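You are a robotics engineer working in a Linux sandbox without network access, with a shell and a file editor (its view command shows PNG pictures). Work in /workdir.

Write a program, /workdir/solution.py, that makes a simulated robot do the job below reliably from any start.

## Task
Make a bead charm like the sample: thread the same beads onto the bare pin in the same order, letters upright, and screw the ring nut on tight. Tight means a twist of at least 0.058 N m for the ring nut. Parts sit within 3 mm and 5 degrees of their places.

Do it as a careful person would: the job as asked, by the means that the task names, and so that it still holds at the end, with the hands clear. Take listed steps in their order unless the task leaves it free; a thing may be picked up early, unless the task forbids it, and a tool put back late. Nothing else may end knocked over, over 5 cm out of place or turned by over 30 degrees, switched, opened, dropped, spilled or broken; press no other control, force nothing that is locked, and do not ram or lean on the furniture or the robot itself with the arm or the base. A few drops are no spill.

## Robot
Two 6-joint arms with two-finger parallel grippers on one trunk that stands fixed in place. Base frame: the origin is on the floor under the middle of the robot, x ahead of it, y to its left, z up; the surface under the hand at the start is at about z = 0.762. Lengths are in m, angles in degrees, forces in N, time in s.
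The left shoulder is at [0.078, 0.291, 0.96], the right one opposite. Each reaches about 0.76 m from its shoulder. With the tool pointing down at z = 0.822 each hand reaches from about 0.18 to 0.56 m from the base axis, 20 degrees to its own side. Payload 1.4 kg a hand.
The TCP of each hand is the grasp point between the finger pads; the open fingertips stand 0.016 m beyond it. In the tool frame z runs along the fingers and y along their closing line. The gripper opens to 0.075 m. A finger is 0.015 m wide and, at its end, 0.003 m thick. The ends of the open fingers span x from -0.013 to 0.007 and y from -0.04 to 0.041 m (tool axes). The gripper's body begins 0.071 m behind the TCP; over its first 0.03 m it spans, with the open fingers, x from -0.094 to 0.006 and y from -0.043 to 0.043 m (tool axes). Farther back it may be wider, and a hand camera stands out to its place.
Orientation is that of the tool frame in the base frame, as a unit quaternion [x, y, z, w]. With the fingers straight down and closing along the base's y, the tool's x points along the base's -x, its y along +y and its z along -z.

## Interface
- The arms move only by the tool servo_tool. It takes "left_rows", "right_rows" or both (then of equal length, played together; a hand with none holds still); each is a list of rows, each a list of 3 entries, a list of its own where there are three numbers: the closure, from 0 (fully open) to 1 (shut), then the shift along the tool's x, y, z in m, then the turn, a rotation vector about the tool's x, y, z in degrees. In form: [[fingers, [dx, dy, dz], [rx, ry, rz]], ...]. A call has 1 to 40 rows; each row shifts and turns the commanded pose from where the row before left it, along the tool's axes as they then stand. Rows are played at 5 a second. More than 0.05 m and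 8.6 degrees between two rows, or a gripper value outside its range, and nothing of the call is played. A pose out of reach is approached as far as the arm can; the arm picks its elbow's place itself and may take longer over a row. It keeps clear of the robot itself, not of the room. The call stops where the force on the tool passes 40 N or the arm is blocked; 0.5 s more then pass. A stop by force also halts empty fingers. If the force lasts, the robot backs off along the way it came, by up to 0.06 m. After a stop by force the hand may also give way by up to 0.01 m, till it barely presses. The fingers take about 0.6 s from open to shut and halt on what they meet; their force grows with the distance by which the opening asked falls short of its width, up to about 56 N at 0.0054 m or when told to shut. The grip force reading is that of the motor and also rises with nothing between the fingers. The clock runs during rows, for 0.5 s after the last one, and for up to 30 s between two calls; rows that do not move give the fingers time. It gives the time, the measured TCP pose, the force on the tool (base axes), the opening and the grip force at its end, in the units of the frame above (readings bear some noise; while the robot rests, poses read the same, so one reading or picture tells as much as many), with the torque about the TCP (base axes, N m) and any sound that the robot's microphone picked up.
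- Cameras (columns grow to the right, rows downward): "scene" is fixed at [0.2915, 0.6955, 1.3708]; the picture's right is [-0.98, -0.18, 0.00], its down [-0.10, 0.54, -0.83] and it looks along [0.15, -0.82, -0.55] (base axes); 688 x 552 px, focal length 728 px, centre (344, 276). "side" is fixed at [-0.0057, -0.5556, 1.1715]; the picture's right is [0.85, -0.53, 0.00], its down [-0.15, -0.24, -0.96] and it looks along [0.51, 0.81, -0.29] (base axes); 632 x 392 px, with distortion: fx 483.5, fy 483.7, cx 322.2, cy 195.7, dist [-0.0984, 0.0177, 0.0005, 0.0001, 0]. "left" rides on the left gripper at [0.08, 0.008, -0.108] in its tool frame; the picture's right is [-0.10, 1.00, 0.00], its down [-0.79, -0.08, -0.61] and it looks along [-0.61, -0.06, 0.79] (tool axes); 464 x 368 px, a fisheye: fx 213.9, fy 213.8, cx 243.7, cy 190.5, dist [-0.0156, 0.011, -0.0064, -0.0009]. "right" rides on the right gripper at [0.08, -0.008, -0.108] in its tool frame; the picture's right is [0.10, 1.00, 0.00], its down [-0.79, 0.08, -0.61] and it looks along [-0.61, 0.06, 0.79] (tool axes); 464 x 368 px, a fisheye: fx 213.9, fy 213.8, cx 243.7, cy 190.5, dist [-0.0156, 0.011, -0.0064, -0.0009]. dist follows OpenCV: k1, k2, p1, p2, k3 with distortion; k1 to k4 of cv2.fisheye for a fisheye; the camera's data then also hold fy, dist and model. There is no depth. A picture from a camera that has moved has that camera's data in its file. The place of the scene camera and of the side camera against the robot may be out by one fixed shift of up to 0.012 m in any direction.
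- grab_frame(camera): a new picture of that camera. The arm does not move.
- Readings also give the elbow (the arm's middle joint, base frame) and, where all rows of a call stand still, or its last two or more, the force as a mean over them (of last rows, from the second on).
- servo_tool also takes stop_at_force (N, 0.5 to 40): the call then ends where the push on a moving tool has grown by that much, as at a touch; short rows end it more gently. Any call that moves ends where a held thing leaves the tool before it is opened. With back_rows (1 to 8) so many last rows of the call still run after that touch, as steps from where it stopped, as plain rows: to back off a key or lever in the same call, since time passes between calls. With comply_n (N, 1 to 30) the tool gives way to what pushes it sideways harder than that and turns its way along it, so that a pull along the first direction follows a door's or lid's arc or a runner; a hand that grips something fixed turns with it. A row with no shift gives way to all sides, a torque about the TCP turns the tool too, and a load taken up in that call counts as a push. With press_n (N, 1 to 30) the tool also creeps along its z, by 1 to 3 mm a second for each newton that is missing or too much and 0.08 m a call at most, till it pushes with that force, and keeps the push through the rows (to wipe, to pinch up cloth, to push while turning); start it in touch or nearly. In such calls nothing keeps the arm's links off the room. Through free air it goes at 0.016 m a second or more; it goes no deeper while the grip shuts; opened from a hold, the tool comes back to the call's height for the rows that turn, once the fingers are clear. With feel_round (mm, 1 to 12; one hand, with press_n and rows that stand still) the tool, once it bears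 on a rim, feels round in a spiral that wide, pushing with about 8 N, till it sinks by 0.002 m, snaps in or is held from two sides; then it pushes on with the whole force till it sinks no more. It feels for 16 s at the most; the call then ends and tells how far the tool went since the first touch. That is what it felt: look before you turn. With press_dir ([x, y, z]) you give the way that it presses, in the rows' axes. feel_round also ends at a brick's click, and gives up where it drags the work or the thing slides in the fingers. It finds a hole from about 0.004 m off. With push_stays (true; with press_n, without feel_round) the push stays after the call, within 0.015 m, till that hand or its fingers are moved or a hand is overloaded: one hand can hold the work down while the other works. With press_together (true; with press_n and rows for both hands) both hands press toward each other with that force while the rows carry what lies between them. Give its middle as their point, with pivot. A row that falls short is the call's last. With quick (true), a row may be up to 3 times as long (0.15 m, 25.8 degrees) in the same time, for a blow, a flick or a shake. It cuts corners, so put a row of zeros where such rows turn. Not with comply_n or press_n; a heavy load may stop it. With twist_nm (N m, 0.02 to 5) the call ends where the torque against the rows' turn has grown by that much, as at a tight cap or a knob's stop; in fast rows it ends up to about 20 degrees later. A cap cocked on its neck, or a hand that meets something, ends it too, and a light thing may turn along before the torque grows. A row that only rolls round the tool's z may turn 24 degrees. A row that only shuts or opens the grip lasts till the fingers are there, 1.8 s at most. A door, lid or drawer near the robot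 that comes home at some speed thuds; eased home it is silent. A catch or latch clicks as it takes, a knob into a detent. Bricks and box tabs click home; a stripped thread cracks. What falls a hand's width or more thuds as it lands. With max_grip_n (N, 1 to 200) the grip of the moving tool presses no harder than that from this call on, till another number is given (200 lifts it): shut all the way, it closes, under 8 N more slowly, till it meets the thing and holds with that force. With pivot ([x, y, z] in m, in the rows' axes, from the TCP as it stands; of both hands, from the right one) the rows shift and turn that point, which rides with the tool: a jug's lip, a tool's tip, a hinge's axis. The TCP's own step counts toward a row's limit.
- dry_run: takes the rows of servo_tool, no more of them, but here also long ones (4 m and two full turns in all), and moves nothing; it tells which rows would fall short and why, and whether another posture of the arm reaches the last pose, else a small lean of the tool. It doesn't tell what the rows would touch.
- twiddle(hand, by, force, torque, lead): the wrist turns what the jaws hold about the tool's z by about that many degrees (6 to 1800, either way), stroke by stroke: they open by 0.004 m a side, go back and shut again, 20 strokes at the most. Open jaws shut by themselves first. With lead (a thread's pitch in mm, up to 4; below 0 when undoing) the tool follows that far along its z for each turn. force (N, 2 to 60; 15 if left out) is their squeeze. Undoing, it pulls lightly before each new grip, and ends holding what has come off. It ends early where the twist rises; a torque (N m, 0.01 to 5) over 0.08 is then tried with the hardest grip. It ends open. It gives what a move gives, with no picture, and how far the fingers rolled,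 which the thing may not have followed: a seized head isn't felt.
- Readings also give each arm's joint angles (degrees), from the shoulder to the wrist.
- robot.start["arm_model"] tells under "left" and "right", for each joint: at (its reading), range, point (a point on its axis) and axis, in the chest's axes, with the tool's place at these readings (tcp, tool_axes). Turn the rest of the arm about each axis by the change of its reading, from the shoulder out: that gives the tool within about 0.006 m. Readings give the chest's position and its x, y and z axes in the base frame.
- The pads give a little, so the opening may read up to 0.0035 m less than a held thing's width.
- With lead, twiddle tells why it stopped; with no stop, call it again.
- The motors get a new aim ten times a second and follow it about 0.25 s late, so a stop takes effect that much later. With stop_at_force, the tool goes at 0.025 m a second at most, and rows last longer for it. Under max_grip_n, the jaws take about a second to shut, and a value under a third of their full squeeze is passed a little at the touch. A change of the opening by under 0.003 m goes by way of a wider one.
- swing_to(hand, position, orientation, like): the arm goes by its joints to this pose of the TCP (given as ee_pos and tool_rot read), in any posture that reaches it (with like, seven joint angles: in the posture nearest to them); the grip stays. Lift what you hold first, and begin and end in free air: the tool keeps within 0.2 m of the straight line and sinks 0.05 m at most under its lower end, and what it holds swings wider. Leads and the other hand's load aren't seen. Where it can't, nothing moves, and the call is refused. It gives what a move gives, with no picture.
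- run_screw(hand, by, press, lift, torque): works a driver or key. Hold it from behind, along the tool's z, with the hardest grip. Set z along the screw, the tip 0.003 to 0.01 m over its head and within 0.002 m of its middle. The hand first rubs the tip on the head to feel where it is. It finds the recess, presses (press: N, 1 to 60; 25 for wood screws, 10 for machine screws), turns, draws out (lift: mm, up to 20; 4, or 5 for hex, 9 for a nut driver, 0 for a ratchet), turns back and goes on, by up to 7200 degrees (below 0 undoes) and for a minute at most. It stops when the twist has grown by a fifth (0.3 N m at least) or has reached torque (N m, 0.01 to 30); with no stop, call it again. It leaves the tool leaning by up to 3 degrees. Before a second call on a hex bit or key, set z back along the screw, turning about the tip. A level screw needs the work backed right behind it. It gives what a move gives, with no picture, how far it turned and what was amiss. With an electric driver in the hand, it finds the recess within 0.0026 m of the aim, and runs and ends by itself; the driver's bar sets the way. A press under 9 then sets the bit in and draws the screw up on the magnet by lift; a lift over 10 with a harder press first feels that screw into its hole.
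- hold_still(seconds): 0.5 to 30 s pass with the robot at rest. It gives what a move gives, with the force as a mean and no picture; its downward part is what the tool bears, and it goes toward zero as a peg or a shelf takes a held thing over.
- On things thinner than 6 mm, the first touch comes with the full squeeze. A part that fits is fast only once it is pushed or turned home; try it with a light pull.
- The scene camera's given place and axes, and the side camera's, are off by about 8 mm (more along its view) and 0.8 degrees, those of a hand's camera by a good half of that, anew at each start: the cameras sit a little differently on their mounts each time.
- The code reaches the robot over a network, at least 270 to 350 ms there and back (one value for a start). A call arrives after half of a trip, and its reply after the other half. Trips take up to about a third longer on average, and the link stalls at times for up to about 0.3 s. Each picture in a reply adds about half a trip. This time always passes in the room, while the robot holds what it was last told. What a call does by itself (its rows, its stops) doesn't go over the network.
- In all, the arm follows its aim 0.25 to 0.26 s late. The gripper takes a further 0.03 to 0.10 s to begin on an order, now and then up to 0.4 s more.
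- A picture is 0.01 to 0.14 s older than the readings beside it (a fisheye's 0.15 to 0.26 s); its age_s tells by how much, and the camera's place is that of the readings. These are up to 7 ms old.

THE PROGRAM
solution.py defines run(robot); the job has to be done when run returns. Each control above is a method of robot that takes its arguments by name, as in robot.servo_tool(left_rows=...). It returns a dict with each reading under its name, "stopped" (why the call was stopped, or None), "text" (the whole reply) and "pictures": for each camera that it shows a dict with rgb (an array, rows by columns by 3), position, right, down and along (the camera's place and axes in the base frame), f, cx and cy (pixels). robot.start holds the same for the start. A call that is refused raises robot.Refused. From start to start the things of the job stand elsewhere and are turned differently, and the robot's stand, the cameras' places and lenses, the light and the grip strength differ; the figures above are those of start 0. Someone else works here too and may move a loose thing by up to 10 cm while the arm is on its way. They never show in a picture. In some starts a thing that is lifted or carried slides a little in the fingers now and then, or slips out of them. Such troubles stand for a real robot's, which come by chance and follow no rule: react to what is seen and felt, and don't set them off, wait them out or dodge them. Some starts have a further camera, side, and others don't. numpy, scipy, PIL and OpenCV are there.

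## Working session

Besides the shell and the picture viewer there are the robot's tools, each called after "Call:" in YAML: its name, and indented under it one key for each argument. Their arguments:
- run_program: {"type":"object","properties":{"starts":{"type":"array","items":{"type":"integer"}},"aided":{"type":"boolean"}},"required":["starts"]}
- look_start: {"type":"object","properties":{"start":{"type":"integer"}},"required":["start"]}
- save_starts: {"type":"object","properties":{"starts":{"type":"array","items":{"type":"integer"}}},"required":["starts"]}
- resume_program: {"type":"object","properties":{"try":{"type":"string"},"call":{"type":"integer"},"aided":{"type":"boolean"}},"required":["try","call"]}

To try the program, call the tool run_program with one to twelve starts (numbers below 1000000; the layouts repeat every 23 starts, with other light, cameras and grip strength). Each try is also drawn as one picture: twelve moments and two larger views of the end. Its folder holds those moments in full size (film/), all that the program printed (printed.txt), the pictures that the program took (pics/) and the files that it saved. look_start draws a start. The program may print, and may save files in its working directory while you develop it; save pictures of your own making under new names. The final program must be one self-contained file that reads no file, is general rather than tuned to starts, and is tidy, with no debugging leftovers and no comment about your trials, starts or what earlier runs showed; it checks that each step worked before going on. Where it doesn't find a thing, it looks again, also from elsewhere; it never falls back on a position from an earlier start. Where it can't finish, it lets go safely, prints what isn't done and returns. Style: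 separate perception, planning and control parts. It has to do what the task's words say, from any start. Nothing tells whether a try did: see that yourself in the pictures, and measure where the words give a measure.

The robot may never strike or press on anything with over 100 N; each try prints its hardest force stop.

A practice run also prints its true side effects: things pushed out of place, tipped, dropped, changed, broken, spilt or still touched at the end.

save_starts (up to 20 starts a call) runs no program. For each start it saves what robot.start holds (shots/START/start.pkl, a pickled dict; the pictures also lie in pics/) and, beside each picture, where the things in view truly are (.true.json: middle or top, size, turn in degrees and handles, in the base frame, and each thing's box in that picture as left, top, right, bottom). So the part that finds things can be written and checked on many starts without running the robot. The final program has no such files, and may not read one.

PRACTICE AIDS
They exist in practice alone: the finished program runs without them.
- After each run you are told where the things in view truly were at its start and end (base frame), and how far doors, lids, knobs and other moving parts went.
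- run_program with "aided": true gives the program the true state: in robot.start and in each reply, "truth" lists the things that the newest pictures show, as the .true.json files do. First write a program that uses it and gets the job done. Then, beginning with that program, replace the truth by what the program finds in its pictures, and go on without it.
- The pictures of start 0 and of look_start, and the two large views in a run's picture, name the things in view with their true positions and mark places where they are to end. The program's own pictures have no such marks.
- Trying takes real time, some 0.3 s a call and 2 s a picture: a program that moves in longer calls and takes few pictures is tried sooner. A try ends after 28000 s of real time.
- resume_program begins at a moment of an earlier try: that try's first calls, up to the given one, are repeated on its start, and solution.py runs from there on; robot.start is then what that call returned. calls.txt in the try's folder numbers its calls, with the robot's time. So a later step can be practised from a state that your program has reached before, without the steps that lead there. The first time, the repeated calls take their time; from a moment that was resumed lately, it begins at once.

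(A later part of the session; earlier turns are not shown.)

View /workdir/fin_035.png

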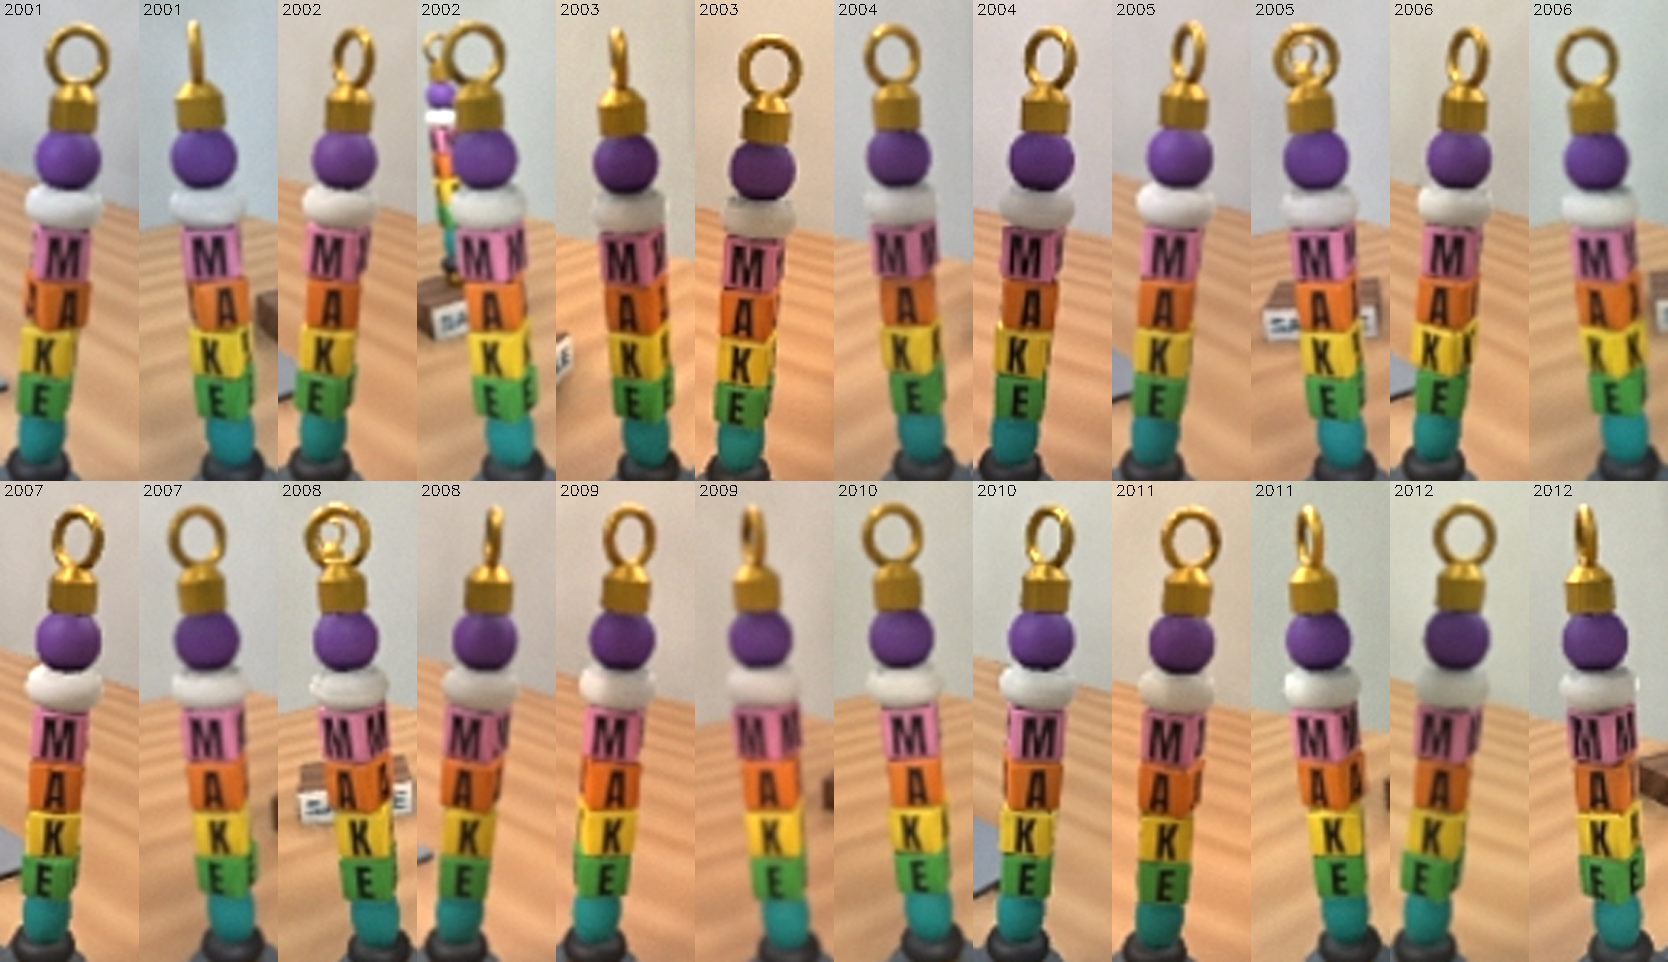

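Call:
run_program:
  starts: [2013,2014,2015,2016,2017,2018,2019,2020,2021,2022,2023,2024]

```text
start 2013: the program ran to its end; ended at 1109 s after 567 calls; force stops 0; side effects: none; picture: runs/036_start2013/film.png
truly, at the start (base frame, m): black disc bead middle [0.482, -0.05, 0.768], turned -66.0 degrees; teal barrel bead middle [0.403, 0.111, 0.773], turned -177.0 degrees; green letter bead middle [0.376, 0.267, 0.777], turned 84.0 degrees; yellow letter bead middle [0.346, 0.1, 0.771], turned -115.0 degrees; orange letter bead middle [0.52, 0.364, 0.775], turned 38.0 degrees; pink letter bead middle [0.505, 0.026, 0.771], turned 67.0 degrees; white disc bead middle [0.313, 0.192, 0.768], turned 153.0 degrees; purple round bead middle [0.517, 0.11, 0.771], turned 56.0 degrees; ring nut middle [0.682, 0.142, 0.779], turned 64.0 degrees; yellow disc bead middle [0.385, 0.207, 0.774], turned -86.0 degrees; red round bead middle [0.436, 0.266, 0.777], turned -87.0 degrees; charm pin middle [0.46, 0.105, 0.855], turned -90.0 degrees; bead board middle [0.463, 0.267, 0.765], turned -86.0 degrees; white letter bead middle [0.487, 0.324, 0.777], turned -78.0 degrees; blue barrel bead middle [0.546, 0.273, 0.779], turned -95.0 degrees; folder middle [0.395, 0.579, 0.81], turned -88.0 degrees
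truly, at the end (base frame, m): black disc bead middle [0.46, 0.106, 0.796], turned -55.0 degrees; teal barrel bead middle [0.46, 0.106, 0.813], turned -172.0 degrees; green letter bead middle [0.46, 0.105, 0.833], turned 51.0 degrees; yellow letter bead middle [0.46, 0.106, 0.851], turned -128.0 degrees; orange letter bead middle [0.46, 0.106, 0.869], turned -63.0 degrees; pink letter bead middle [0.46, 0.106, 0.887], turned 38.0 degrees; white disc bead middle [0.46, 0.106, 0.902], turned 159.0 degrees; purple round bead middle [0.46, 0.106, 0.917], turned 103.0 degrees; ring nut middle [0.46, 0.105, 0.944], turned -130.0 degrees; folder middle [0.395, 0.579, 0.81], turned -88.0 degrees; folder middle [0.395, 0.583, 0.8], turned -93.0 degrees; folder middle [0.395, 0.601, 0.79], turned -85.0 degrees; folder middle [0.395, 0.591, 0.778], turned -92.0 degrees; folder middle [0.395, 0.595, 0.766], turned -87.0 degrees; red round bead middle [0.436, 0.265, 0.777], turned -87.0 degrees; yellow disc bead middle [0.385, 0.207, 0.774], turned -86.0 degrees
The charm is made and its nut is tight.

start 2014: the program ran to its end; ended at 1370 s after 765 calls; force stops 0; side effects: none; picture: runs/036_start2014/film.png
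truly, at the start (base frame, m): black disc bead middle [0.47, -0.152, 0.768], turned 2.0 degrees; teal barrel bead middle [0.311, 0.251, 0.773], turned 19.0 degrees; green letter bead middle [0.386, -0.094, 0.771], turned 139.0 degrees; yellow letter bead middle [0.532, 0.177, 0.777], turned -2.0 degrees; orange letter bead middle [0.542, 0.044, 0.774], turned 72.0 degrees; pink letter bead middle [0.546, -0.197, 0.771], turned 163.0 degrees; white disc bead middle [0.571, 0.134, 0.768], turned -77.0 degrees; purple round bead middle [0.526, -0.015, 0.771], turned 98.0 degrees; ring nut middle [0.39, -0.026, 0.779], turned 147.0 degrees; folder middle [0.395, 0.429, 0.81], turned -88.0 degrees; folder middle [0.395, 0.433, 0.8], turned -93.0 degrees; folder middle [0.395, 0.451, 0.79], turned -85.0 degrees; folder middle [0.395, 0.441, 0.778], turned -92.0 degrees; folder middle [0.395, 0.445, 0.766], turned -87.0 degrees; charm pin middle [0.46, -0.045, 0.855], turned -90.0 degrees; paste tub lid middle [0.41, 0.702, 0.908], turned -90.0 degrees
truly, at the end (base frame, m): black disc bead middle [0.46, -0.045, 0.796], turned -14.0 degrees; teal barrel bead middle [0.46, -0.045, 0.813], turned -114.0 degrees; green letter bead middle [0.46, -0.045, 0.833], turned 98.0 degrees; yellow letter bead middle [0.46, -0.045, 0.851], turned -82.0 degrees; orange letter bead middle [0.46, -0.045, 0.869], turned 27.0 degrees; pink letter bead middle [0.46, -0.045, 0.887], turned -154.0 degrees; white disc bead middle [0.46, -0.045, 0.902], turned -133.0 degrees; purple round bead middle [0.46, -0.045, 0.917], turned 88.0 degrees; ring nut middle [0.46, -0.045, 0.944], turned 85.0 degrees; folder middle [0.403, 0.442, 0.81], turned -89.0 degrees; folder middle [0.396, 0.434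, 0.8], turned -93.0 degrees; folder middle [0.395, 0.452, 0.79], turned -85.0 degrees; folder middle [0.395, 0.441, 0.778], turned -92.0 degrees; folder middle [0.395, 0.445, 0.766], turned -87.0 degrees; paste tub lid middle [0.41, 0.702, 0.908], turned -90.0 degrees; charm pin middle [0.46, -0.045, 0.855], turned -92.0 degrees
The charm is made and its nut is tight.

start 2015: the program ran to its end; ended at 1240 s after 687 calls; force stops 0; side effects: none; picture: runs/036_start2015/film.png
truly, at the start (base frame, m): black disc bead middle [0.49, -0.149, 0.768], turned -110.0 degrees; teal barrel bead middle [0.36, -0.1, 0.773], turned -94.0 degrees; green letter bead middle [0.342, 0.156, 0.771], turned 92.0 degrees; yellow letter bead middle [0.349, 0.233, 0.771], turned -156.0 degrees; orange letter bead middle [0.562, -0.021, 0.771], turned -144.0 degrees; pink letter bead middle [0.347, -0.042, 0.771], turned -168.0 degrees; white disc bead middle [0.643, 0.169, 0.768], turned -37.0 degrees; purple round bead middle [0.453, 0.002, 0.771], turned 55.0 degrees; ring nut middle [0.344, 0.011, 0.779], turned -48.0 degrees; yellow disc bead middle [0.403, 0.075, 0.774], turned -90.0 degrees; red round bead middle [0.458, 0.13, 0.777], turned -91.0 degrees; charm pin middle [0.51, -0.045, 0.855], turned -90.0 degrees; bead board middle [0.485, 0.13, 0.765], turned -90.0 degrees; white letter bead middle [0.513, 0.185, 0.777], turned -82.0 degrees; blue barrel bead middle [0.568, 0.13, 0.779], turned -99.0 degrees; folder middle [0.445, 0.429, 0.81], turned -88.0 degrees
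truly, at the end (base frame, m): black disc bead middle [0.511, -0.045, 0.796], turned -121.0 degrees; teal barrel bead middle [0.51, -0.045, 0.813], turned -129.0 degrees; green letter bead middle [0.51, -0.046, 0.833], turned 1.0 degrees; yellow letter bead middle [0.51, -0.046, 0.851], turned 110.0 degrees; orange letter bead middle [0.51, -0.046, 0.869], turned -163.0 degrees; pink letter bead middle [0.51, -0.046, 0.887], turned -179.0 degrees; white disc bead middle [0.51, -0.046, 0.902], turned -115.0 degrees; purple round bead middle [0.51, -0.046, 0.917], turned 28.0 degrees; ring nut middle [0.51, -0.045, 0.944], turned -43.0 degrees; folder middle [0.445, 0.429, 0.81], turned -88.0 degrees; folder middle [0.445, 0.433, 0.8], turned -93.0 degrees; folder middle [0.445, 0.451, 0.79], turned -85.0 degrees; folder middle [0.445, 0.441, 0.778], turned -92.0 degrees; folder middle [0.445, 0.445, 0.766], turned -87.0 degrees; paste tub middle [0.46, 0.702, 0.836], turned -90.0 degrees; charm pin middle [0.51, -0.045, 0.855], turned -92.0 degrees
The charm is made and its nut is tight.

start 2016: the program ran to its end; ended at 1366 s after 709 calls; force stops 0; side effects: none; picture: runs/036_start2016/film.png
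truly, at the start (base frame, m): black disc bead middle [0.293, 0.292, 0.768], turned -87.0 degrees; teal barrel bead middle [0.509, 0.2, 0.779], turned -26.0 degrees; green letter bead middle [0.446, 0.064, 0.774], turned -160.0 degrees; yellow letter bead middle [0.645, 0.358, 0.771], turned 115.0 degrees; orange letter bead middle [0.29, 0.377, 0.771], turned -115.0 degrees; pink letter bead middle [0.508, 0.124, 0.771], turned -16.0 degrees; white disc bead middle [0.52, 0.37, 0.772], turned -113.0 degrees; purple round bead middle [0.512, 0.018, 0.771], turned 97.0 degrees; ring nut middle [0.371, 0.094, 0.779], turned 141.0 degrees; sample charm middle [0.452, -0.111, 0.866], turned -122.0 degrees; red round bead middle [0.408, 0.28, 0.777], turned -91.0 degrees; yellow disc bead middle [0.353, 0.225, 0.774], turned -90.0 degrees; white letter bead middle [0.463, 0.335, 0.777], turned -82.0 degrees; bead board middle [0.435, 0.28, 0.765], turned -90.0 degrees; folder middle [0.395, 0.579, 0.81], turned -88.0 degrees; folder middle [0.395, 0.583, 0.8], turned -93.0 degrees
truly, at the end (base frame, m): black disc bead middle [0.46, 0.105, 0.796], turned 41.0 degrees; teal barrel bead middle [0.46, 0.105, 0.813], turned -67.0 degrees; green letter bead middle [0.46, 0.104, 0.833], turned 127.0 degrees; yellow letter bead middle [0.459, 0.105, 0.851], turned 38.0 degrees; orange letter bead middle [0.46, 0.105, 0.869], turned 125.0 degrees; pink letter bead middle [0.46, 0.105, 0.887], turned -71.0 degrees; white disc bead middle [0.46, 0.105, 0.902], turned -92.0 degrees; purple round bead middle [0.46, 0.105, 0.917], turned 29.0 degrees; ring nut middle [0.46, 0.105, 0.944], turned 80.0 degrees; folder middle [0.395, 0.579, 0.81], turned -88.0 degrees; folder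 middle [0.395, 0.583, 0.8], turned -93.0 degrees; sample charm middle [0.452, -0.111, 0.866], turned -122.0 degrees; folder middle [0.395, 0.601, 0.79], turned -85.0 degrees; folder middle [0.395, 0.591, 0.778], turned -92.0 degrees; folder middle [0.395, 0.595, 0.766], turned -87.0 degrees; red round bead middle [0.408, 0.28, 0.777], turned -91.0 degrees
The charm is made and its nut is tight.

start 2017: the program ran to its end; ended at 1275 s after 649 calls; force stops 0; side effects: none; picture: runs/036_start2017/film.png
truly, at the start (base frame, m): black disc bead middle [0.453, 0.01, 0.768], turned -24.0 degrees; teal barrel bead middle [0.584, 0.087, 0.773], turned 18.0 degrees; green letter bead middle [0.25, 0.26, 0.771], turned -34.0 degrees; yellow letter bead middle [0.288, 0.083, 0.771], turned 92.0 degrees; orange letter bead middle [0.508, 0.017, 0.771], turned -89.0 degrees; pink letter bead middle [0.388, -0.065, 0.771], turned -131.0 degrees; white disc bead middle [0.247, 0.065, 0.768], turned 13.0 degrees; purple round bead middle [0.242, 0.314, 0.771], turned -93.0 degrees; ring nut middle [0.256, 0.01, 0.779], turned 177.0 degrees; yellow disc bead middle [0.303, 0.175, 0.774], turned -90.0 degrees; red round bead middle [0.358, 0.23, 0.777], turned -91.0 degrees; charm pin middle [0.41, 0.055, 0.855], turned -90.0 degrees; bead board middle [0.385, 0.23, 0.765], turned -90.0 degrees; white letter bead middle [0.413, 0.285, 0.777], turned -82.0 degrees; blue barrel bead middle [0.468, 0.23, 0.779], turned -99.0 degrees; folder middle [0.345, 0.529, 0.81], turned -88.0 degrees
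truly, at the end (base frame, m): black disc bead middle [0.41, 0.054, 0.796], turned -100.0 degrees; teal barrel bead middle [0.41, 0.054, 0.813], turned 8.0 degrees; green letter bead middle [0.41, 0.055, 0.833], turned -126.0 degrees; yellow letter bead middle [0.41, 0.055, 0.851], turned 39.0 degrees; orange letter bead middle [0.41, 0.055, 0.869], turned -149.0 degrees; pink letter bead middle [0.41, 0.054, 0.887], turned -137.0 degrees; white disc bead middle [0.41, 0.055, 0.902], turned -76.0 degrees; purple round bead middle [0.41, 0.055, 0.917], turned 129.0 degrees; ring nut middle [0.41, 0.055, 0.944], turned 171.0 degrees; folder middle [0.345, 0.529, 0.81], turned -88.0 degrees; folder middle [0.345, 0.533, 0.8], turned -93.0 degrees; folder middle [0.345, 0.551, 0.79], turned -85.0 degrees; folder middle [0.345, 0.541, 0.778], turned -92.0 degrees; folder middle [0.345, 0.545, 0.766], turned -87.0 degrees; white letter bead middle [0.413, 0.285, 0.777], turned -82.0 degrees; red round bead middle [0.358, 0.23, 0.777], turned -91.0 degrees
The charm is made and its nut is tight.

start 2018: the program ran to its end; ended at 2633 s after 1116 calls; force stops 2, the hardest at 40 N; side effects: none; picture: runs/036_start2018/film.png
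truly, at the start (base frame, m): black disc bead middle [0.384, -0.028, 0.768], turned -117.0 degrees; teal barrel bead middle [0.52, -0.085, 0.773], turned 14.0 degrees; green letter bead middle [0.364, -0.166, 0.771], turned -142.0 degrees; yellow letter bead middle [0.366, -0.078, 0.771], turned -82.0 degrees; orange letter bead middle [0.697, -0.034, 0.771], turned -156.0 degrees; pink letter bead middle [0.332, -0.064, 0.771], turned 87.0 degrees; white disc bead middle [0.514, 0.079, 0.774], turned -127.0 degrees; purple round bead middle [0.413, -0.11, 0.771], turned 140.0 degrees; ring nut middle [0.516, -0.133, 0.779], turned 172.0 degrees; yellow disc bead middle [0.353, 0.075, 0.774], turned -90.0 degrees; red round bead middle [0.408, 0.13, 0.777], turned -91.0 degrees; charm pin middle [0.46, -0.045, 0.855], turned -90.0 degrees; bead board middle [0.435, 0.13, 0.765], turned -90.0 degrees; white letter bead middle [0.463, 0.185, 0.777], turned -82.0 degrees; blue barrel bead middle [0.518, 0.13, 0.779], turned -99.0 degrees; folder middle [0.395, 0.429, 0.81], turned -88.0 degrees
truly, at the end (base frame, m): black disc bead middle [0.46, -0.046, 0.796], turned -149.0 degrees; teal barrel bead middle [0.46, -0.045, 0.813], turned -138.0 degrees; green letter bead middle [0.46, -0.045, 0.833], turned -144.0 degrees; yellow letter bead middle [0.46, -0.045, 0.851], turned -168.0 degrees; orange letter bead middle [0.46, -0.045, 0.869], turned 15.0 degrees; pink letter bead middle [0.46, -0.045, 0.887], turned 122.0 degrees; white disc bead middle [0.46, -0.045, 0.902], turned -147.0 degrees; purple round bead middle [0.46, -0.045, 0.917], turned 95.0 degrees; ring nut middle [0.46, -0.045, 0.944], turned 95.0 degrees; folder middle [0.395, 0.429, 0.81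], turned -88.0 degrees; folder middle [0.395, 0.433, 0.8], turned -93.0 degrees; folder middle [0.395, 0.451, 0.79], turned -85.0 degrees; folder middle [0.395, 0.441, 0.778], turned -92.0 degrees; folder middle [0.395, 0.445, 0.766], turned -87.0 degrees; paste tub lid middle [0.41, 0.702, 0.908], turned -90.0 degrees; paste tub middle [0.41, 0.702, 0.836], turned -90.0 degrees
Stopped: the nut didn't come tight. Not done: tighten the nut.

start 2019: the program ran to its end; ended at 1054 s after 585 calls; force stops 0; side effects: none; picture: runs/036_start2019/film.png
truly, at the start (base frame, m): black disc bead middle [0.626, 0.021, 0.768], turned -112.0 degrees; teal barrel bead middle [0.588, -0.077, 0.773], turned -37.0 degrees; green letter bead middle [0.43, 0.188, 0.771], turned 133.0 degrees; yellow letter bead middle [0.312, -0.05, 0.771], turned -30.0 degrees; orange letter bead middle [0.597, 0.118, 0.771], turned 26.0 degrees; pink letter bead middle [0.41, -0.052, 0.771], turned -142.0 degrees; white disc bead middle [0.302, 0.174, 0.768], turned -46.0 degrees; purple round bead middle [0.408, 0.126, 0.777], turned 159.0 degrees; ring nut middle [0.371, -0.108, 0.779], turned -84.0 degrees; charm pin middle [0.46, -0.095, 0.855], turned -90.0 degrees; red round bead middle [0.408, 0.08, 0.777], turned -91.0 degrees; yellow disc bead middle [0.353, 0.025, 0.774], turned -90.0 degrees; folder middle [0.395, 0.379, 0.81], turned -88.0 degrees; white letter bead middle [0.463, 0.135, 0.777], turned -82.0 degrees; bead board middle [0.435, 0.08, 0.765], turned -90.0 degrees; folder middle [0.395, 0.383, 0.8], turned -93.0 degrees
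truly, at the end (base frame, m): black disc bead middle [0.46, -0.095, 0.796], turned -112.0 degrees; teal barrel bead middle [0.46, -0.095, 0.813], turned -63.0 degrees; green letter bead middle [0.46, -0.094, 0.833], turned 27.0 degrees; yellow letter bead middle [0.46, -0.095, 0.851], turned -72.0 degrees; orange letter bead middle [0.46, -0.095, 0.869], turned -38.0 degrees; pink letter bead middle [0.46, -0.094, 0.887], turned -146.0 degrees; white disc bead middle [0.46, -0.095, 0.902], turned -77.0 degrees; purple round bead middle [0.46, -0.095, 0.917], turned 118.0 degrees; ring nut middle [0.46, -0.095, 0.944], turned -97.0 degrees; sample charm middle [0.448, -0.24, 0.866], turned -85.0 degrees; folder middle [0.395, 0.379, 0.81], turned -88.0 degrees; paste tub lid middle [0.41, 0.652, 0.908], turned -90.0 degrees; folder middle [0.395, 0.383, 0.8], turned -93.0 degrees; folder middle [0.395, 0.401, 0.79], turned -85.0 degrees; folder middle [0.395, 0.391, 0.778], turned -92.0 degrees; folder middle [0.395, 0.395, 0.766], turned -87.0 degrees
The charm is made and its nut is tight.

start 2020: the program ran to its end; ended at 1186 s after 585 calls; force stops 0; side effects: none; picture: runs/036_start2020/film.png
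truly, at the start (base frame, m): black disc bead middle [0.458, -0.2, 0.768], turned 86.0 degrees; teal barrel bead middle [0.413, -0.12, 0.773], turned 61.0 degrees; green letter bead middle [0.371, -0.251, 0.771], turned -1.0 degrees; yellow letter bead middle [0.322, 0.186, 0.771], turned -78.0 degrees; orange letter bead middle [0.387, 0.127, 0.777], turned 172.0 degrees; pink letter bead middle [0.476, -0.058, 0.773], turned 85.0 degrees; white disc bead middle [0.66, 0.159, 0.768], turned 108.0 degrees; purple round bead middle [0.392, 0.012, 0.777], turned 162.0 degrees; ring nut middle [0.533, -0.151, 0.779], turned 160.0 degrees; yellow disc bead middle [0.332, 0.014, 0.774], turned -91.0 degrees; charm pin middle [0.46, -0.095, 0.855], turned -90.0 degrees; red round bead middle [0.388, 0.069, 0.777], turned -92.0 degrees; bead board middle [0.415, 0.068, 0.765], turned -91.0 degrees; white letter bead middle [0.444, 0.123, 0.777], turned -83.0 degrees; blue barrel bead middle [0.498, 0.067, 0.779], turned -100.0 degrees; folder middle [0.395, 0.379, 0.81], turned -88.0 degrees
truly, at the end (base frame, m): black disc bead middle [0.46, -0.095, 0.796], turned 97.0 degrees; teal barrel bead middle [0.46, -0.095, 0.813], turned 56.0 degrees; green letter bead middle [0.46, -0.095, 0.833], turned 23.0 degrees; yellow letter bead middle [0.46, -0.095, 0.851], turned -159.0 degrees; orange letter bead middle [0.46, -0.095, 0.869], turned 113.0 degrees; pink letter bead middle [0.46, -0.095, 0.887], turned 114.0 degrees; white disc bead middle [0.46, -0.095, 0.902], turned 45.0 degrees; purple round bead middle [0.46, -0.095, 0.917], turned 145.0 degrees; ring nut middle [0.46, -0.095, 0.944], turned 145.0 degrees; paste tub lid middle [0.41, 0.652, 0.908],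 turned -90.0 degrees; folder middle [0.395, 0.379, 0.81], turned -88.0 degrees; folder middle [0.395, 0.383, 0.8], turned -93.0 degrees; folder middle [0.395, 0.401, 0.79], turned -85.0 degrees; folder middle [0.395, 0.391, 0.778], turned -92.0 degrees; folder middle [0.395, 0.395, 0.766], turned -87.0 degrees; paste tub middle [0.41, 0.652, 0.836], turned -90.0 degrees
The charm is made and its nut is tight.

start 2021: the program ran to its end; ended at 1174 s after 637 calls; force stops 0; side effects: none; picture: runs/036_start2021/film.png
truly, at the start (base frame, m): black disc bead middle [0.614, 0.235, 0.768], turned -59.0 degrees; teal barrel bead middle [0.45, 0.115, 0.779], turned 140.0 degrees; green letter bead middle [0.369, -0.05, 0.771], turned -180.0 degrees; yellow letter bead middle [0.421, 0.245, 0.771], turned -82.0 degrees; orange letter bead middle [0.41, -0.258, 0.771], turned 63.0 degrees; pink letter bead middle [0.382, 0.015, 0.771], turned -171.0 degrees; white disc bead middle [0.58, -0.078, 0.768], turned -87.0 degrees; purple round bead middle [0.429, -0.119, 0.771], turned 172.0 degrees; ring nut middle [0.44, -0.169, 0.779], turned 117.0 degrees; yellow disc bead middle [0.353, 0.075, 0.774], turned -90.0 degrees; charm pin middle [0.46, -0.045, 0.855], turned -90.0 degrees; red round bead middle [0.408, 0.13, 0.777], turned -91.0 degrees; bead board middle [0.435, 0.13, 0.765], turned -90.0 degrees; white letter bead middle [0.463, 0.185, 0.777], turned -82.0 degrees; blue barrel bead middle [0.518, 0.13, 0.779], turned -99.0 degrees; folder middle [0.395, 0.429, 0.81], turned -88.0 degrees
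truly, at the end (base frame, m): black disc bead middle [0.46, -0.045, 0.796], turned -115.0 degrees; teal barrel bead middle [0.46, -0.045, 0.813], turned 137.0 degrees; green letter bead middle [0.459, -0.045, 0.833], turned -151.0 degrees; yellow letter bead middle [0.46, -0.045, 0.851], turned -61.0 degrees; orange letter bead middle [0.46, -0.045, 0.869], turned 121.0 degrees; pink letter bead middle [0.46, -0.045, 0.887], turned -132.0 degrees; white disc bead middle [0.46, -0.045, 0.902], turned -82.0 degrees; purple round bead middle [0.46, -0.045, 0.917], turned 151.0 degrees; ring nut middle [0.46, -0.045, 0.944], turned 143.0 degrees; folder middle [0.395, 0.429, 0.81], turned -88.0 degrees; folder middle [0.395, 0.433, 0.8], turned -93.0 degrees; folder middle [0.395, 0.451, 0.79], turned -85.0 degrees; folder middle [0.395, 0.441, 0.778], turned -92.0 degrees; folder middle [0.395, 0.445, 0.766], turned -87.0 degrees; paste tub lid middle [0.41, 0.702, 0.908], turned -90.0 degrees; charm pin middle [0.46, -0.045, 0.855], turned -90.0 degrees
The charm is made and its nut is tight.

start 2022: the program ran to its end; ended at 1424 s after 834 calls; force stops 0; side effects: none; picture: runs/036_start2022/film.png
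truly, at the start (base frame, m): black disc bead middle [0.35, -0.11, 0.768], turned -25.0 degrees; teal barrel bead middle [0.42, 0.006, 0.773], turned 10.0 degrees; green letter bead middle [0.683, 0.28, 0.771], turned -109.0 degrees; yellow letter bead middle [0.351, 0.18, 0.771], turned -44.0 degrees; orange letter bead middle [0.498, -0.131, 0.771], turned -37.0 degrees; pink letter bead middle [0.404, -0.061, 0.771], turned -104.0 degrees; white disc bead middle [0.43, -0.151, 0.768], turned 43.0 degrees; purple round bead middle [0.415, 0.179, 0.777], turned -105.0 degrees; ring nut middle [0.667, 0.176, 0.779], turned -25.0 degrees; yellow disc bead middle [0.416, 0.119, 0.774], turned -97.0 degrees; red round bead middle [0.477, 0.167, 0.777], turned -98.0 degrees; bead board middle [0.504, 0.163, 0.765], turned -97.0 degrees; charm pin middle [0.51, 0.005, 0.855], turned -90.0 degrees; white letter bead middle [0.539, 0.214, 0.777], turned -89.0 degrees; blue barrel bead middle [0.586, 0.153, 0.779], turned -106.0 degrees; folder middle [0.445, 0.479, 0.81], turned -88.0 degrees
truly, at the end (base frame, m): black disc bead middle [0.51, 0.005, 0.796], turned -69.0 degrees; teal barrel bead middle [0.51, 0.005, 0.813], turned -50.0 degrees; green letter bead middle [0.51, 0.005, 0.833], turned 164.0 degrees; yellow letter bead middle [0.51, 0.005, 0.851], turned 166.0 degrees; orange letter bead middle [0.51, 0.005, 0.869], turned -104.0 degrees; pink letter bead middle [0.51, 0.005, 0.887], turned 166.0 degrees; white disc bead middle [0.51, 0.005, 0.902], turned 84.0 degrees; purple round bead middle [0.51, 0.005, 0.917], turned -165.0 degrees; ring nut middle [0.51, 0.005, 0.944], turned -88.0 degrees; folder middle [0.445, 0.479, 0.81], turned -88.0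 degrees; folder middle [0.445, 0.483, 0.8], turned -93.0 degrees; folder middle [0.445, 0.501, 0.79], turned -85.0 degrees; folder middle [0.445, 0.491, 0.778], turned -92.0 degrees; folder middle [0.445, 0.495, 0.766], turned -87.0 degrees; paste tub lid middle [0.46, 0.752, 0.908], turned -90.0 degrees; sample charm middle [0.592, -0.11, 0.866], turned -81.0 degrees
The charm is made and its nut is tight.

start 2023: the program ran to its end; ended at 1155 s after 606 calls; force stops 1, the hardest at 40 N; side effects: none; picture: runs/036_start2023/film.png
truly, at the start (base frame, m): black disc bead middle [0.298, 0.126, 0.768], turned -56.0 degrees; teal barrel bead middle [0.505, 0.171, 0.779], turned 59.0 degrees; green letter bead middle [0.474, 0.077, 0.771], turned 92.0 degrees; yellow letter bead middle [0.59, 0.289, 0.777], turned 130.0 degrees; orange letter bead middle [0.366, -0.017, 0.771], turned -178.0 degrees; pink letter bead middle [0.363, 0.333, 0.771], turned 79.0 degrees; white disc bead middle [0.254, -0.014, 0.768], turned -54.0 degrees; purple round bead middle [0.368, 0.111, 0.771], turned 58.0 degrees; ring nut middle [0.524, -0.135, 0.779], turned 16.0 degrees; folder middle [0.345, 0.529, 0.81], turned -88.0 degrees; folder middle [0.345, 0.533, 0.8], turned -93.0 degrees; folder middle [0.345, 0.551, 0.79], turned -85.0 degrees; folder middle [0.345, 0.541, 0.778], turned -92.0 degrees; folder middle [0.345, 0.545, 0.766], turned -87.0 degrees; charm pin middle [0.41, 0.055, 0.855], turned -90.0 degrees; paste tub lid middle [0.36, 0.802, 0.908], turned -90.0 degrees
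truly, at the end (base frame, m): black disc bead middle [0.41, 0.055, 0.796], turned -92.0 degrees; teal barrel bead middle [0.41, 0.055, 0.813], turned 15.0 degrees; green letter bead middle [0.41, 0.055, 0.833], turned 107.0 degrees; yellow letter bead middle [0.411, 0.055, 0.851], turned 30.0 degrees; orange letter bead middle [0.41, 0.055, 0.869], turned 106.0 degrees; pink letter bead middle [0.41, 0.055, 0.887], turned -50.0 degrees; white disc bead middle [0.41, 0.055, 0.902], turned -108.0 degrees; purple round bead middle [0.41, 0.055, 0.917], turned 48.0 degrees; ring nut middle [0.41, 0.055, 0.944], turned -18.0 degrees; folder middle [0.345, 0.529, 0.81], turned -88.0 degrees; folder middle [0.345, 0.533, 0.8], turned -93.0 degrees; folder middle [0.345, 0.551, 0.79], turned -85.0 degrees; folder middle [0.345, 0.541, 0.778], turned -92.0 degrees; folder middle [0.345, 0.545, 0.766], turned -87.0 degrees; paste tub lid middle [0.36, 0.802, 0.908], turned -90.0 degrees; yellow disc bead middle [0.381, 0.216, 0.774], turned -103.0 degrees
The charm is made and its nut is tight.

start 2024: the program ran to its end; ended at 1013 s after 529 calls; force stops 0; side effects: none; picture: runs/036_start2024/film.png
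truly, at the start (base frame, m): black disc bead middle [0.441, -0.086, 0.768], turned 158.0 degrees; teal barrel bead middle [0.426, 0.196, 0.779], turned 16.0 degrees; green letter bead middle [0.432, -0.027, 0.771], turned -45.0 degrees; yellow letter bead middle [0.352, 0.063, 0.771], turned 57.0 degrees; orange letter bead middle [0.64, 0.189, 0.771], turned -10.0 degrees; pink letter bead middle [0.53, 0.083, 0.771], turned -170.0 degrees; white disc bead middle [0.391, 0.107, 0.768], turned 108.0 degrees; purple round bead middle [0.576, 0.02, 0.771], turned 86.0 degrees; ring nut middle [0.51, 0.013, 0.779], turned 27.0 degrees; folder middle [0.395, 0.529, 0.81], turned -88.0 degrees; folder middle [0.395, 0.533, 0.8], turned -93.0 degrees; folder middle [0.395, 0.551, 0.79], turned -85.0 degrees; folder middle [0.395, 0.541, 0.778], turned -92.0 degrees; folder middle [0.395, 0.545, 0.766], turned -87.0 degrees; charm pin middle [0.46, 0.055, 0.855], turned -90.0 degrees; yellow disc bead middle [0.328, 0.185, 0.774], turned -91.0 degrees
truly, at the end (base frame, m): black disc bead middle [0.46, 0.055, 0.796], turned 165.0 degrees; teal barrel bead middle [0.46, 0.055, 0.813], turned -15.0 degrees; green letter bead middle [0.46, 0.055, 0.833], turned -58.0 degrees; yellow letter bead middle [0.46, 0.055, 0.851], turned 47.0 degrees; orange letter bead middle [0.46, 0.055, 0.869], turned -41.0 degrees; pink letter bead middle [0.46, 0.055, 0.887], turned -133.0 degrees; white disc bead middle [0.46, 0.055, 0.902], turned 99.0 degrees; purple round bead middle [0.46, 0.055, 0.917], turned 79.0 degrees; ring nut middle [0.46, 0.055, 0.944], turned -23.0 degrees; folder middle [0.395, 0.529, 0.81], turned -88.0 degrees; folder middle [0.395, 0.533, 0.8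], turned -93.0 degrees; folder middle [0.395, 0.551, 0.79], turned -85.0 degrees; folder middle [0.395, 0.541, 0.778], turned -92.0 degrees; folder middle [0.395, 0.545, 0.766], turned -87.0 degrees; red round bead middle [0.384, 0.24, 0.777], turned -92.0 degrees; white letter bead middle [0.439, 0.294, 0.777], turned -83.0 degrees
The charm is made and its nut is tight.
```

```bash
cd /workdir; head -5 runs/036_start2018/calls.txt | cut -c1-300; grep -n -i "stop" runs/036_start2018/calls.txt | cut -c1-260 | tail -60
```

```text
1 2.1 s servo_tool
2 4.3 s servo_tool
3 4.7 s grab_frame
4 7.1 s servo_tool
5 7.4 s grab_frame
```

```bash
cd /workdir; grep -n "nut" solution.py | sed -n 1,120p
```

```text
1:"""Copy a sample bead charm: thread its beads onto the bare pin and screw the ring nut on.
201:NUT = Shape("nut", 35 * MM, 23 * MM, (lathe([(8, -17.5), (8, -7)]), lathe([(8, -7), (3.1, -2)])),
231:        return "ring nut" if self.shape is NUT else f"{self.colour} {self.shape.name} bead"
1232:        self.collar = self.tip = self.sample = self.board = self.clutter = self.nut_height = None
1439:        """Whether the top bead is as close under the nut's foot as it is once the nut has caught the thread."""
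1444:    def see_nut(self, shot, azimuths):
1445:        """The azimuth, near one of some, of the ring of the nut on the pin, or None if it doesn't show; its height is noted."""
1446:        middle = np.r_[self.tip.place[:2], self.nut_height]
1450:        self.nut_height += 0.6 * (on_sight_line(shot.view, match.pose.p, middle, np.array([1, 1, 10]))[2] - self.nut_height)
1502:            posts += [(*pin, 13 * MM, scene.stack_top[2] + NUT.height * bool(scene.nut_height)), (*pin, 4 * MM, PIN_TIP_Z)]
1838:    """The pose of a hand that holds the nut's ring, whose middle is given, at some lean and from some azimuth."""
1844:    """The lean at which a hand best swings round the nut, and the lowest and the highest azimuth of that swing."""
2296:                    self.start_nut(hand)
2436:            scene.nut_height = NUT_SET_Z
2437:            if scene.see_nut(shot, np.arange(0, 180, 20)) is None:
2438:                scene.nut_height = None
2439:            return bool(scene.nut_height)
2443:    # ---- The nut
2446:        return np.r_[self.scene.tip.place[:2], self.scene.nut_height] + RING_MIDDLE
2455:    def start_nut(self, hand):
2456:        """Turn the nut onto the thread as far as the wrist goes before letting go of it."""
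2457:        self.scene.nut_height = NUT_SET_Z
2467:        """Swing the open hand round the nut and look; gives the azimuth of the ring's plane, which a sure guess may tell."""
2471:        if is_sure and self.scene.see_nut(shot, np.array([guess])) is not None:
2473:        ring = self.scene.see_nut(shot, guess + np.arange(0, 180, 15))
2490:        """Turn the nut stroke by stroke, until it sits on the beads and twice stands up to the twist."""
2505:            self.is_tight = refusals >= 2 and self.scene.nut_height + NUT.foot[2] < self.scene.stack_top[2] + 2.5 * MM
2510:            raise Unfinished("the nut didn't come tight")
2530:        steps = [f"put on the {kind}" for kind in self.order[len(self.scene.stack):] + [RING_NUT] * (not self.scene.nut_height)]
2531:        return steps + ["tighten the nut"] * (not self.is_tight)
2538:        print("The charm is made and its nut is tight.")
```

View /workdir/runs/036_start2018/film.png

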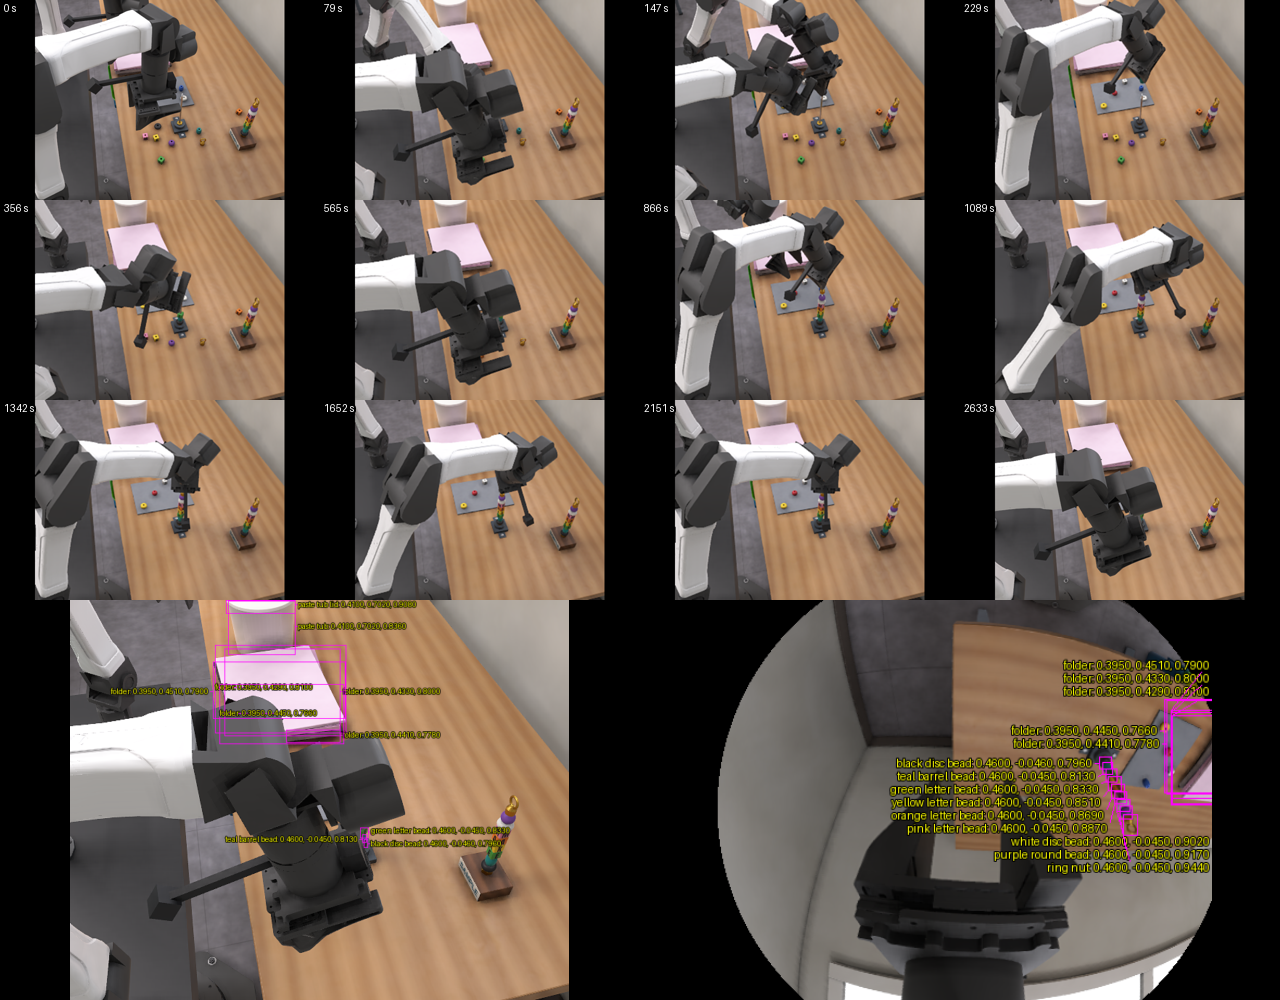

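```bash
cd /workdir; sed -n 1405,1456p solution.py; sed -n 1830,1865p solution.py; sed -n 2440,2520p solution.py
```

```text
            self.board, self.clutter = chart_table(views, (self.sample, self.tip.place))
            self.discover(shots, 2)
            self.sample = find_sample(views)
        return True

    @property
    def is_full(self):
        return bool(self.stack) and self.stack_top[2] > PIN_TIP_Z - 18 * MM

    def see_tip(self, view, expected, reach):
        """Where the pin's free end shows near a point, by way of the top bead once the pin is full, or None."""
        if not self.is_full:
            point, clarity = find_pin_tip(view, expected, reach)
            return point if clarity > 0.65 else None
        top = self.stack[-1]
        middle = expected + top.shape.foot + (self.stack_top[2] - PIN_TIP_Z) * UP
        turns = turn(UP, (0,) if top.shape.is_round else (0, 22, 45, 68))
        tilt = 1 if top.shape.is_round else 8
        match = track(view, top, Pose(middle), reach, tilt, turns)
        if match.belief < 0.35:
            return None
        match = track(view, top, match.pose, 3 * MM, tilt, usable=view.above(match.pose.apply(0.6 * top.shape.foot)))
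        return on_sight_line(view, match.pose.p, middle, 1) + expected - middle

    def sight_tip(self, shot, reach):
        """Note where a shot shows the pin's tip; tells whether it does."""
        point = self.see_tip(shot.view, self.tip.place, reach)
        shot.sightings.pop(self.tip, None)
        if point is not None:
            seen = shot.view.pose.inverse().apply(point)
            shot.sight(self.tip, seen, 0.002 * norm(seen))
        return point is not None

    def has_caught(self, view, foot):
        """Whether the top bead is as close under the nut's foot as it is once the nut has caught the thread."""
        expected = foot + NUT_ENTRY * UP
        tip = self.see_tip(view, expected, 3 * MM)
        return tip is not None and tip[2] > expected[2] - 1.9 * MM

    def see_nut(self, shot, azimuths):
        """The azimuth, near one of some, of the ring of the nut on the pin, or None if it doesn't show; its height is noted."""
        middle = np.r_[self.tip.place[:2], self.nut_height]
        match = track(shot.view, RING_NUT, Pose(middle, turn(UP, azimuths[0])), 4 * MM, 6, turn(UP, azimuths - azimuths[0]))
        if match.belief < 0.25:
            return None
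        self.nut_height += 0.6 * (on_sight_line(shot.view, match.pose.p, middle, np.array([1, 1, 10]))[2] - self.nut_height)
        return heading(match.pose.R[:, 0])


# ======================================================================================
# Planning
# ======================================================================================
    def missed(self, offset):
        self.odds = self.odds * (1 - 0.85 * self._caught(offset))


STROKE_OPENING = 40 * MM


def stroke_pose(ring, lean, azimuth):
    """The pose of a hand that holds the nut's ring, whose middle is given, at some lean and from some azimuth."""
    R = tool_frame(azimuth, lean)
    return Pose(ring - R @ pinch_point(lean, 6 * MM), R)


def plan_strokes(arm, obstacles, ring, leans=(45, 65)):
    """The lean at which a hand best swings round the nut, and the lowest and the highest azimuth of that swing."""
    azimuths = np.round(heading(ring - arm.linkage.base)) + np.arange(-80, 81, 2)
    swings = []
    for lean in leans:
        costs = posture_costs(arm, obstacles, stroke_pose(ring, lean, azimuths), STROKE_OPENING, 25 * MM, 8, 1.5)
        runs, _ = ndimage.label(costs < max(1.5, costs.min() + 1))
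        swings.append((lean, *azimuths[runs == 1 + np.argmax(np.bincount(runs)[1:])][[0, -1]]))
    return max(swings, key=lambda swing: min(swing[2] - swing[1], 130))


def stroke_start(ring, low, high, is_wary):
    """The azimuth at which to take a ring: square to it, unless the closing fingers can turn it on to the swing's beginning."""
    lag = (ring - high + 15) % 180 - 15
    square = high + lag - 180
    return square if lag > (60 if is_wary else 100) and square > low + 30 else high


# ======================================================================================
# Control
# ======================================================================================

def read_pose(reply, side):
        return (stack_evidence([shot.view], kind, scene.stack_top) > 0.1
                or stack_evidence([shot.view for shot in self.look_at(scene.stack_top, 30, 2)], kind, scene.stack_top) > 0)

    # ---- The nut

    def ring(self):
        return np.r_[self.scene.tip.place[:2], self.scene.nut_height] + RING_MIDDLE

    def twist(self, hand, by, speed, torque):
        """Turn the hand clockwise about the pin, bearing down so that the pin stays home; gives why it stopped early, or None."""
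        angles = np.linspace(0, by, 30)[1:]
        drops = THREAD_PITCH * angles / 360 + 1.5 * MM * np.minimum(angles / 30, 1)
        poses = Pose(self.ring() - np.outer(drops, UP), turn(UP, -angles)) @ hand.pose.shifted(-self.ring())
        return hand.follow(hand.model.joints(poses), speed=speed, twist_nm=torque)

    def start_nut(self, hand):
        """Turn the nut onto the thread as far as the wrist goes before letting go of it."""
        self.scene.nut_height = NUT_SET_Z
        with suppress(Setback):
            self.park(self.other(hand))
        lean = lean_against(hand.load.inside.axis)
        _, low, _ = plan_strokes(hand.model, Obstacles(self.scene, self.scene.tip), self.ring(), (lean,))
        self.twist(hand, np.clip(azimuth_of(hand.pose) - low, 15, 45), 0.5, 0.15)
        hand.set_fingers(STROKE_OPENING)
        hand.load = None

    def face_ring(self, hand, lean, azimuth, guess, is_sure):
        """Swing the open hand round the nut and look; gives the azimuth of the ring's plane, which a sure guess may tell."""
        hand.follow(hand.model.joints(stroke_pose(self.ring(), lean, np.linspace(azimuth_of(hand.pose), azimuth, 30))))
        shot = self.look(hand)
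        self.settle_on_pin(hand, shot, 5 * MM)
        if is_sure and self.scene.see_nut(shot, np.array([guess])) is not None:
            return guess
        ring = self.scene.see_nut(shot, guess + np.arange(0, 180, 15))
        return guess if ring is None else ring

    def stroke(self, hand, lean, low, is_wary):
        """Take the ring and turn it.

        Gives whether the fingers found it, by how much they turned, whether the twist stopped them, and whether it stayed flat between them.
        """
        hand.nudge(np.zeros(3), stroke_pose(self.ring(), lean, azimuth_of(hand.pose)).p, 1.2 * MM, 1.5 * MM, 10)
        hand.set_fingers(0, rows=5, max_grip_n=self.TWIST_GRIP)
        is_found, start = hand.opening > 2 * MM, azimuth_of(hand.pose)
        stopped = self.twist(hand, min(start - low, 40), 0.25, 0.2) if is_wary else self.twist(hand, start - low, 0.6, 0.15)
        is_flat = is_found and 2 * MM < hand.opening < 5.8 * MM
        hand.set_fingers(STROKE_OPENING, rows=3)
        return is_found, start - azimuth_of(hand.pose), "torque" in (stopped or ""), is_flat

    def tighten(self, hand):
        """Turn the nut stroke by stroke, until it sits on the beads and twice stands up to the twist."""
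        self.park(self.other(hand))
        lean, low, high = plan_strokes(hand.model, Obstacles(self.scene, self.scene.tip), self.ring())
        ring, wary, refusals, misses = self.face_ring(hand, lean, (low + high) / 2, azimuth_of(hand.pose), False), 0, 0, 0
        for _ in range(self.STROKES):
            start = stroke_start(ring, low, high, wary > 0)
            if abs(azimuth_of(hand.pose) - start) > 8:
                ring = self.face_ring(hand, lean, start, ring, True)
                continue
            is_found, turned, was_stopped, is_flat = self.stroke(hand, lean, low, wary > 0)
            before, ring = ring, self.face_ring(hand, lean, high, azimuth_of(hand.pose), is_flat)
            advance = (before - ring + 30) % 180 - 30
            balked = was_stopped or wrap(advance - turned, 180) < -25
            refusals = refusals + 1 if is_found and wary and balked and advance < 25 else 0
            wary, misses = 3 if balked else max(wary - 1, 0), 0 if is_found else misses + 1
            self.is_tight = refusals >= 2 and self.scene.nut_height + NUT.foot[2] < self.scene.stack_top[2] + 2.5 * MM
            if self.is_tight or misses > 2:
                break
        hand.rise(50 * MM)
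        if not self.is_tight:
            raise Unfinished("the nut didn't come tight")

    # ---- The end

    def check_charm(self):
        foot = np.r_[self.scene.tip.place[:2], PIN_FOOT_Z]
        made, _ = read_stack([shot.view for shot in self.look_at(foot + STACK_LENGTH / 2 * UP, 25, 2)], foot)
        if made != self.order:
            raise Unfinished("the charm doesn't look like the sample: " + ", ".join(map(str, made)))

    def clear_hands(self):
```

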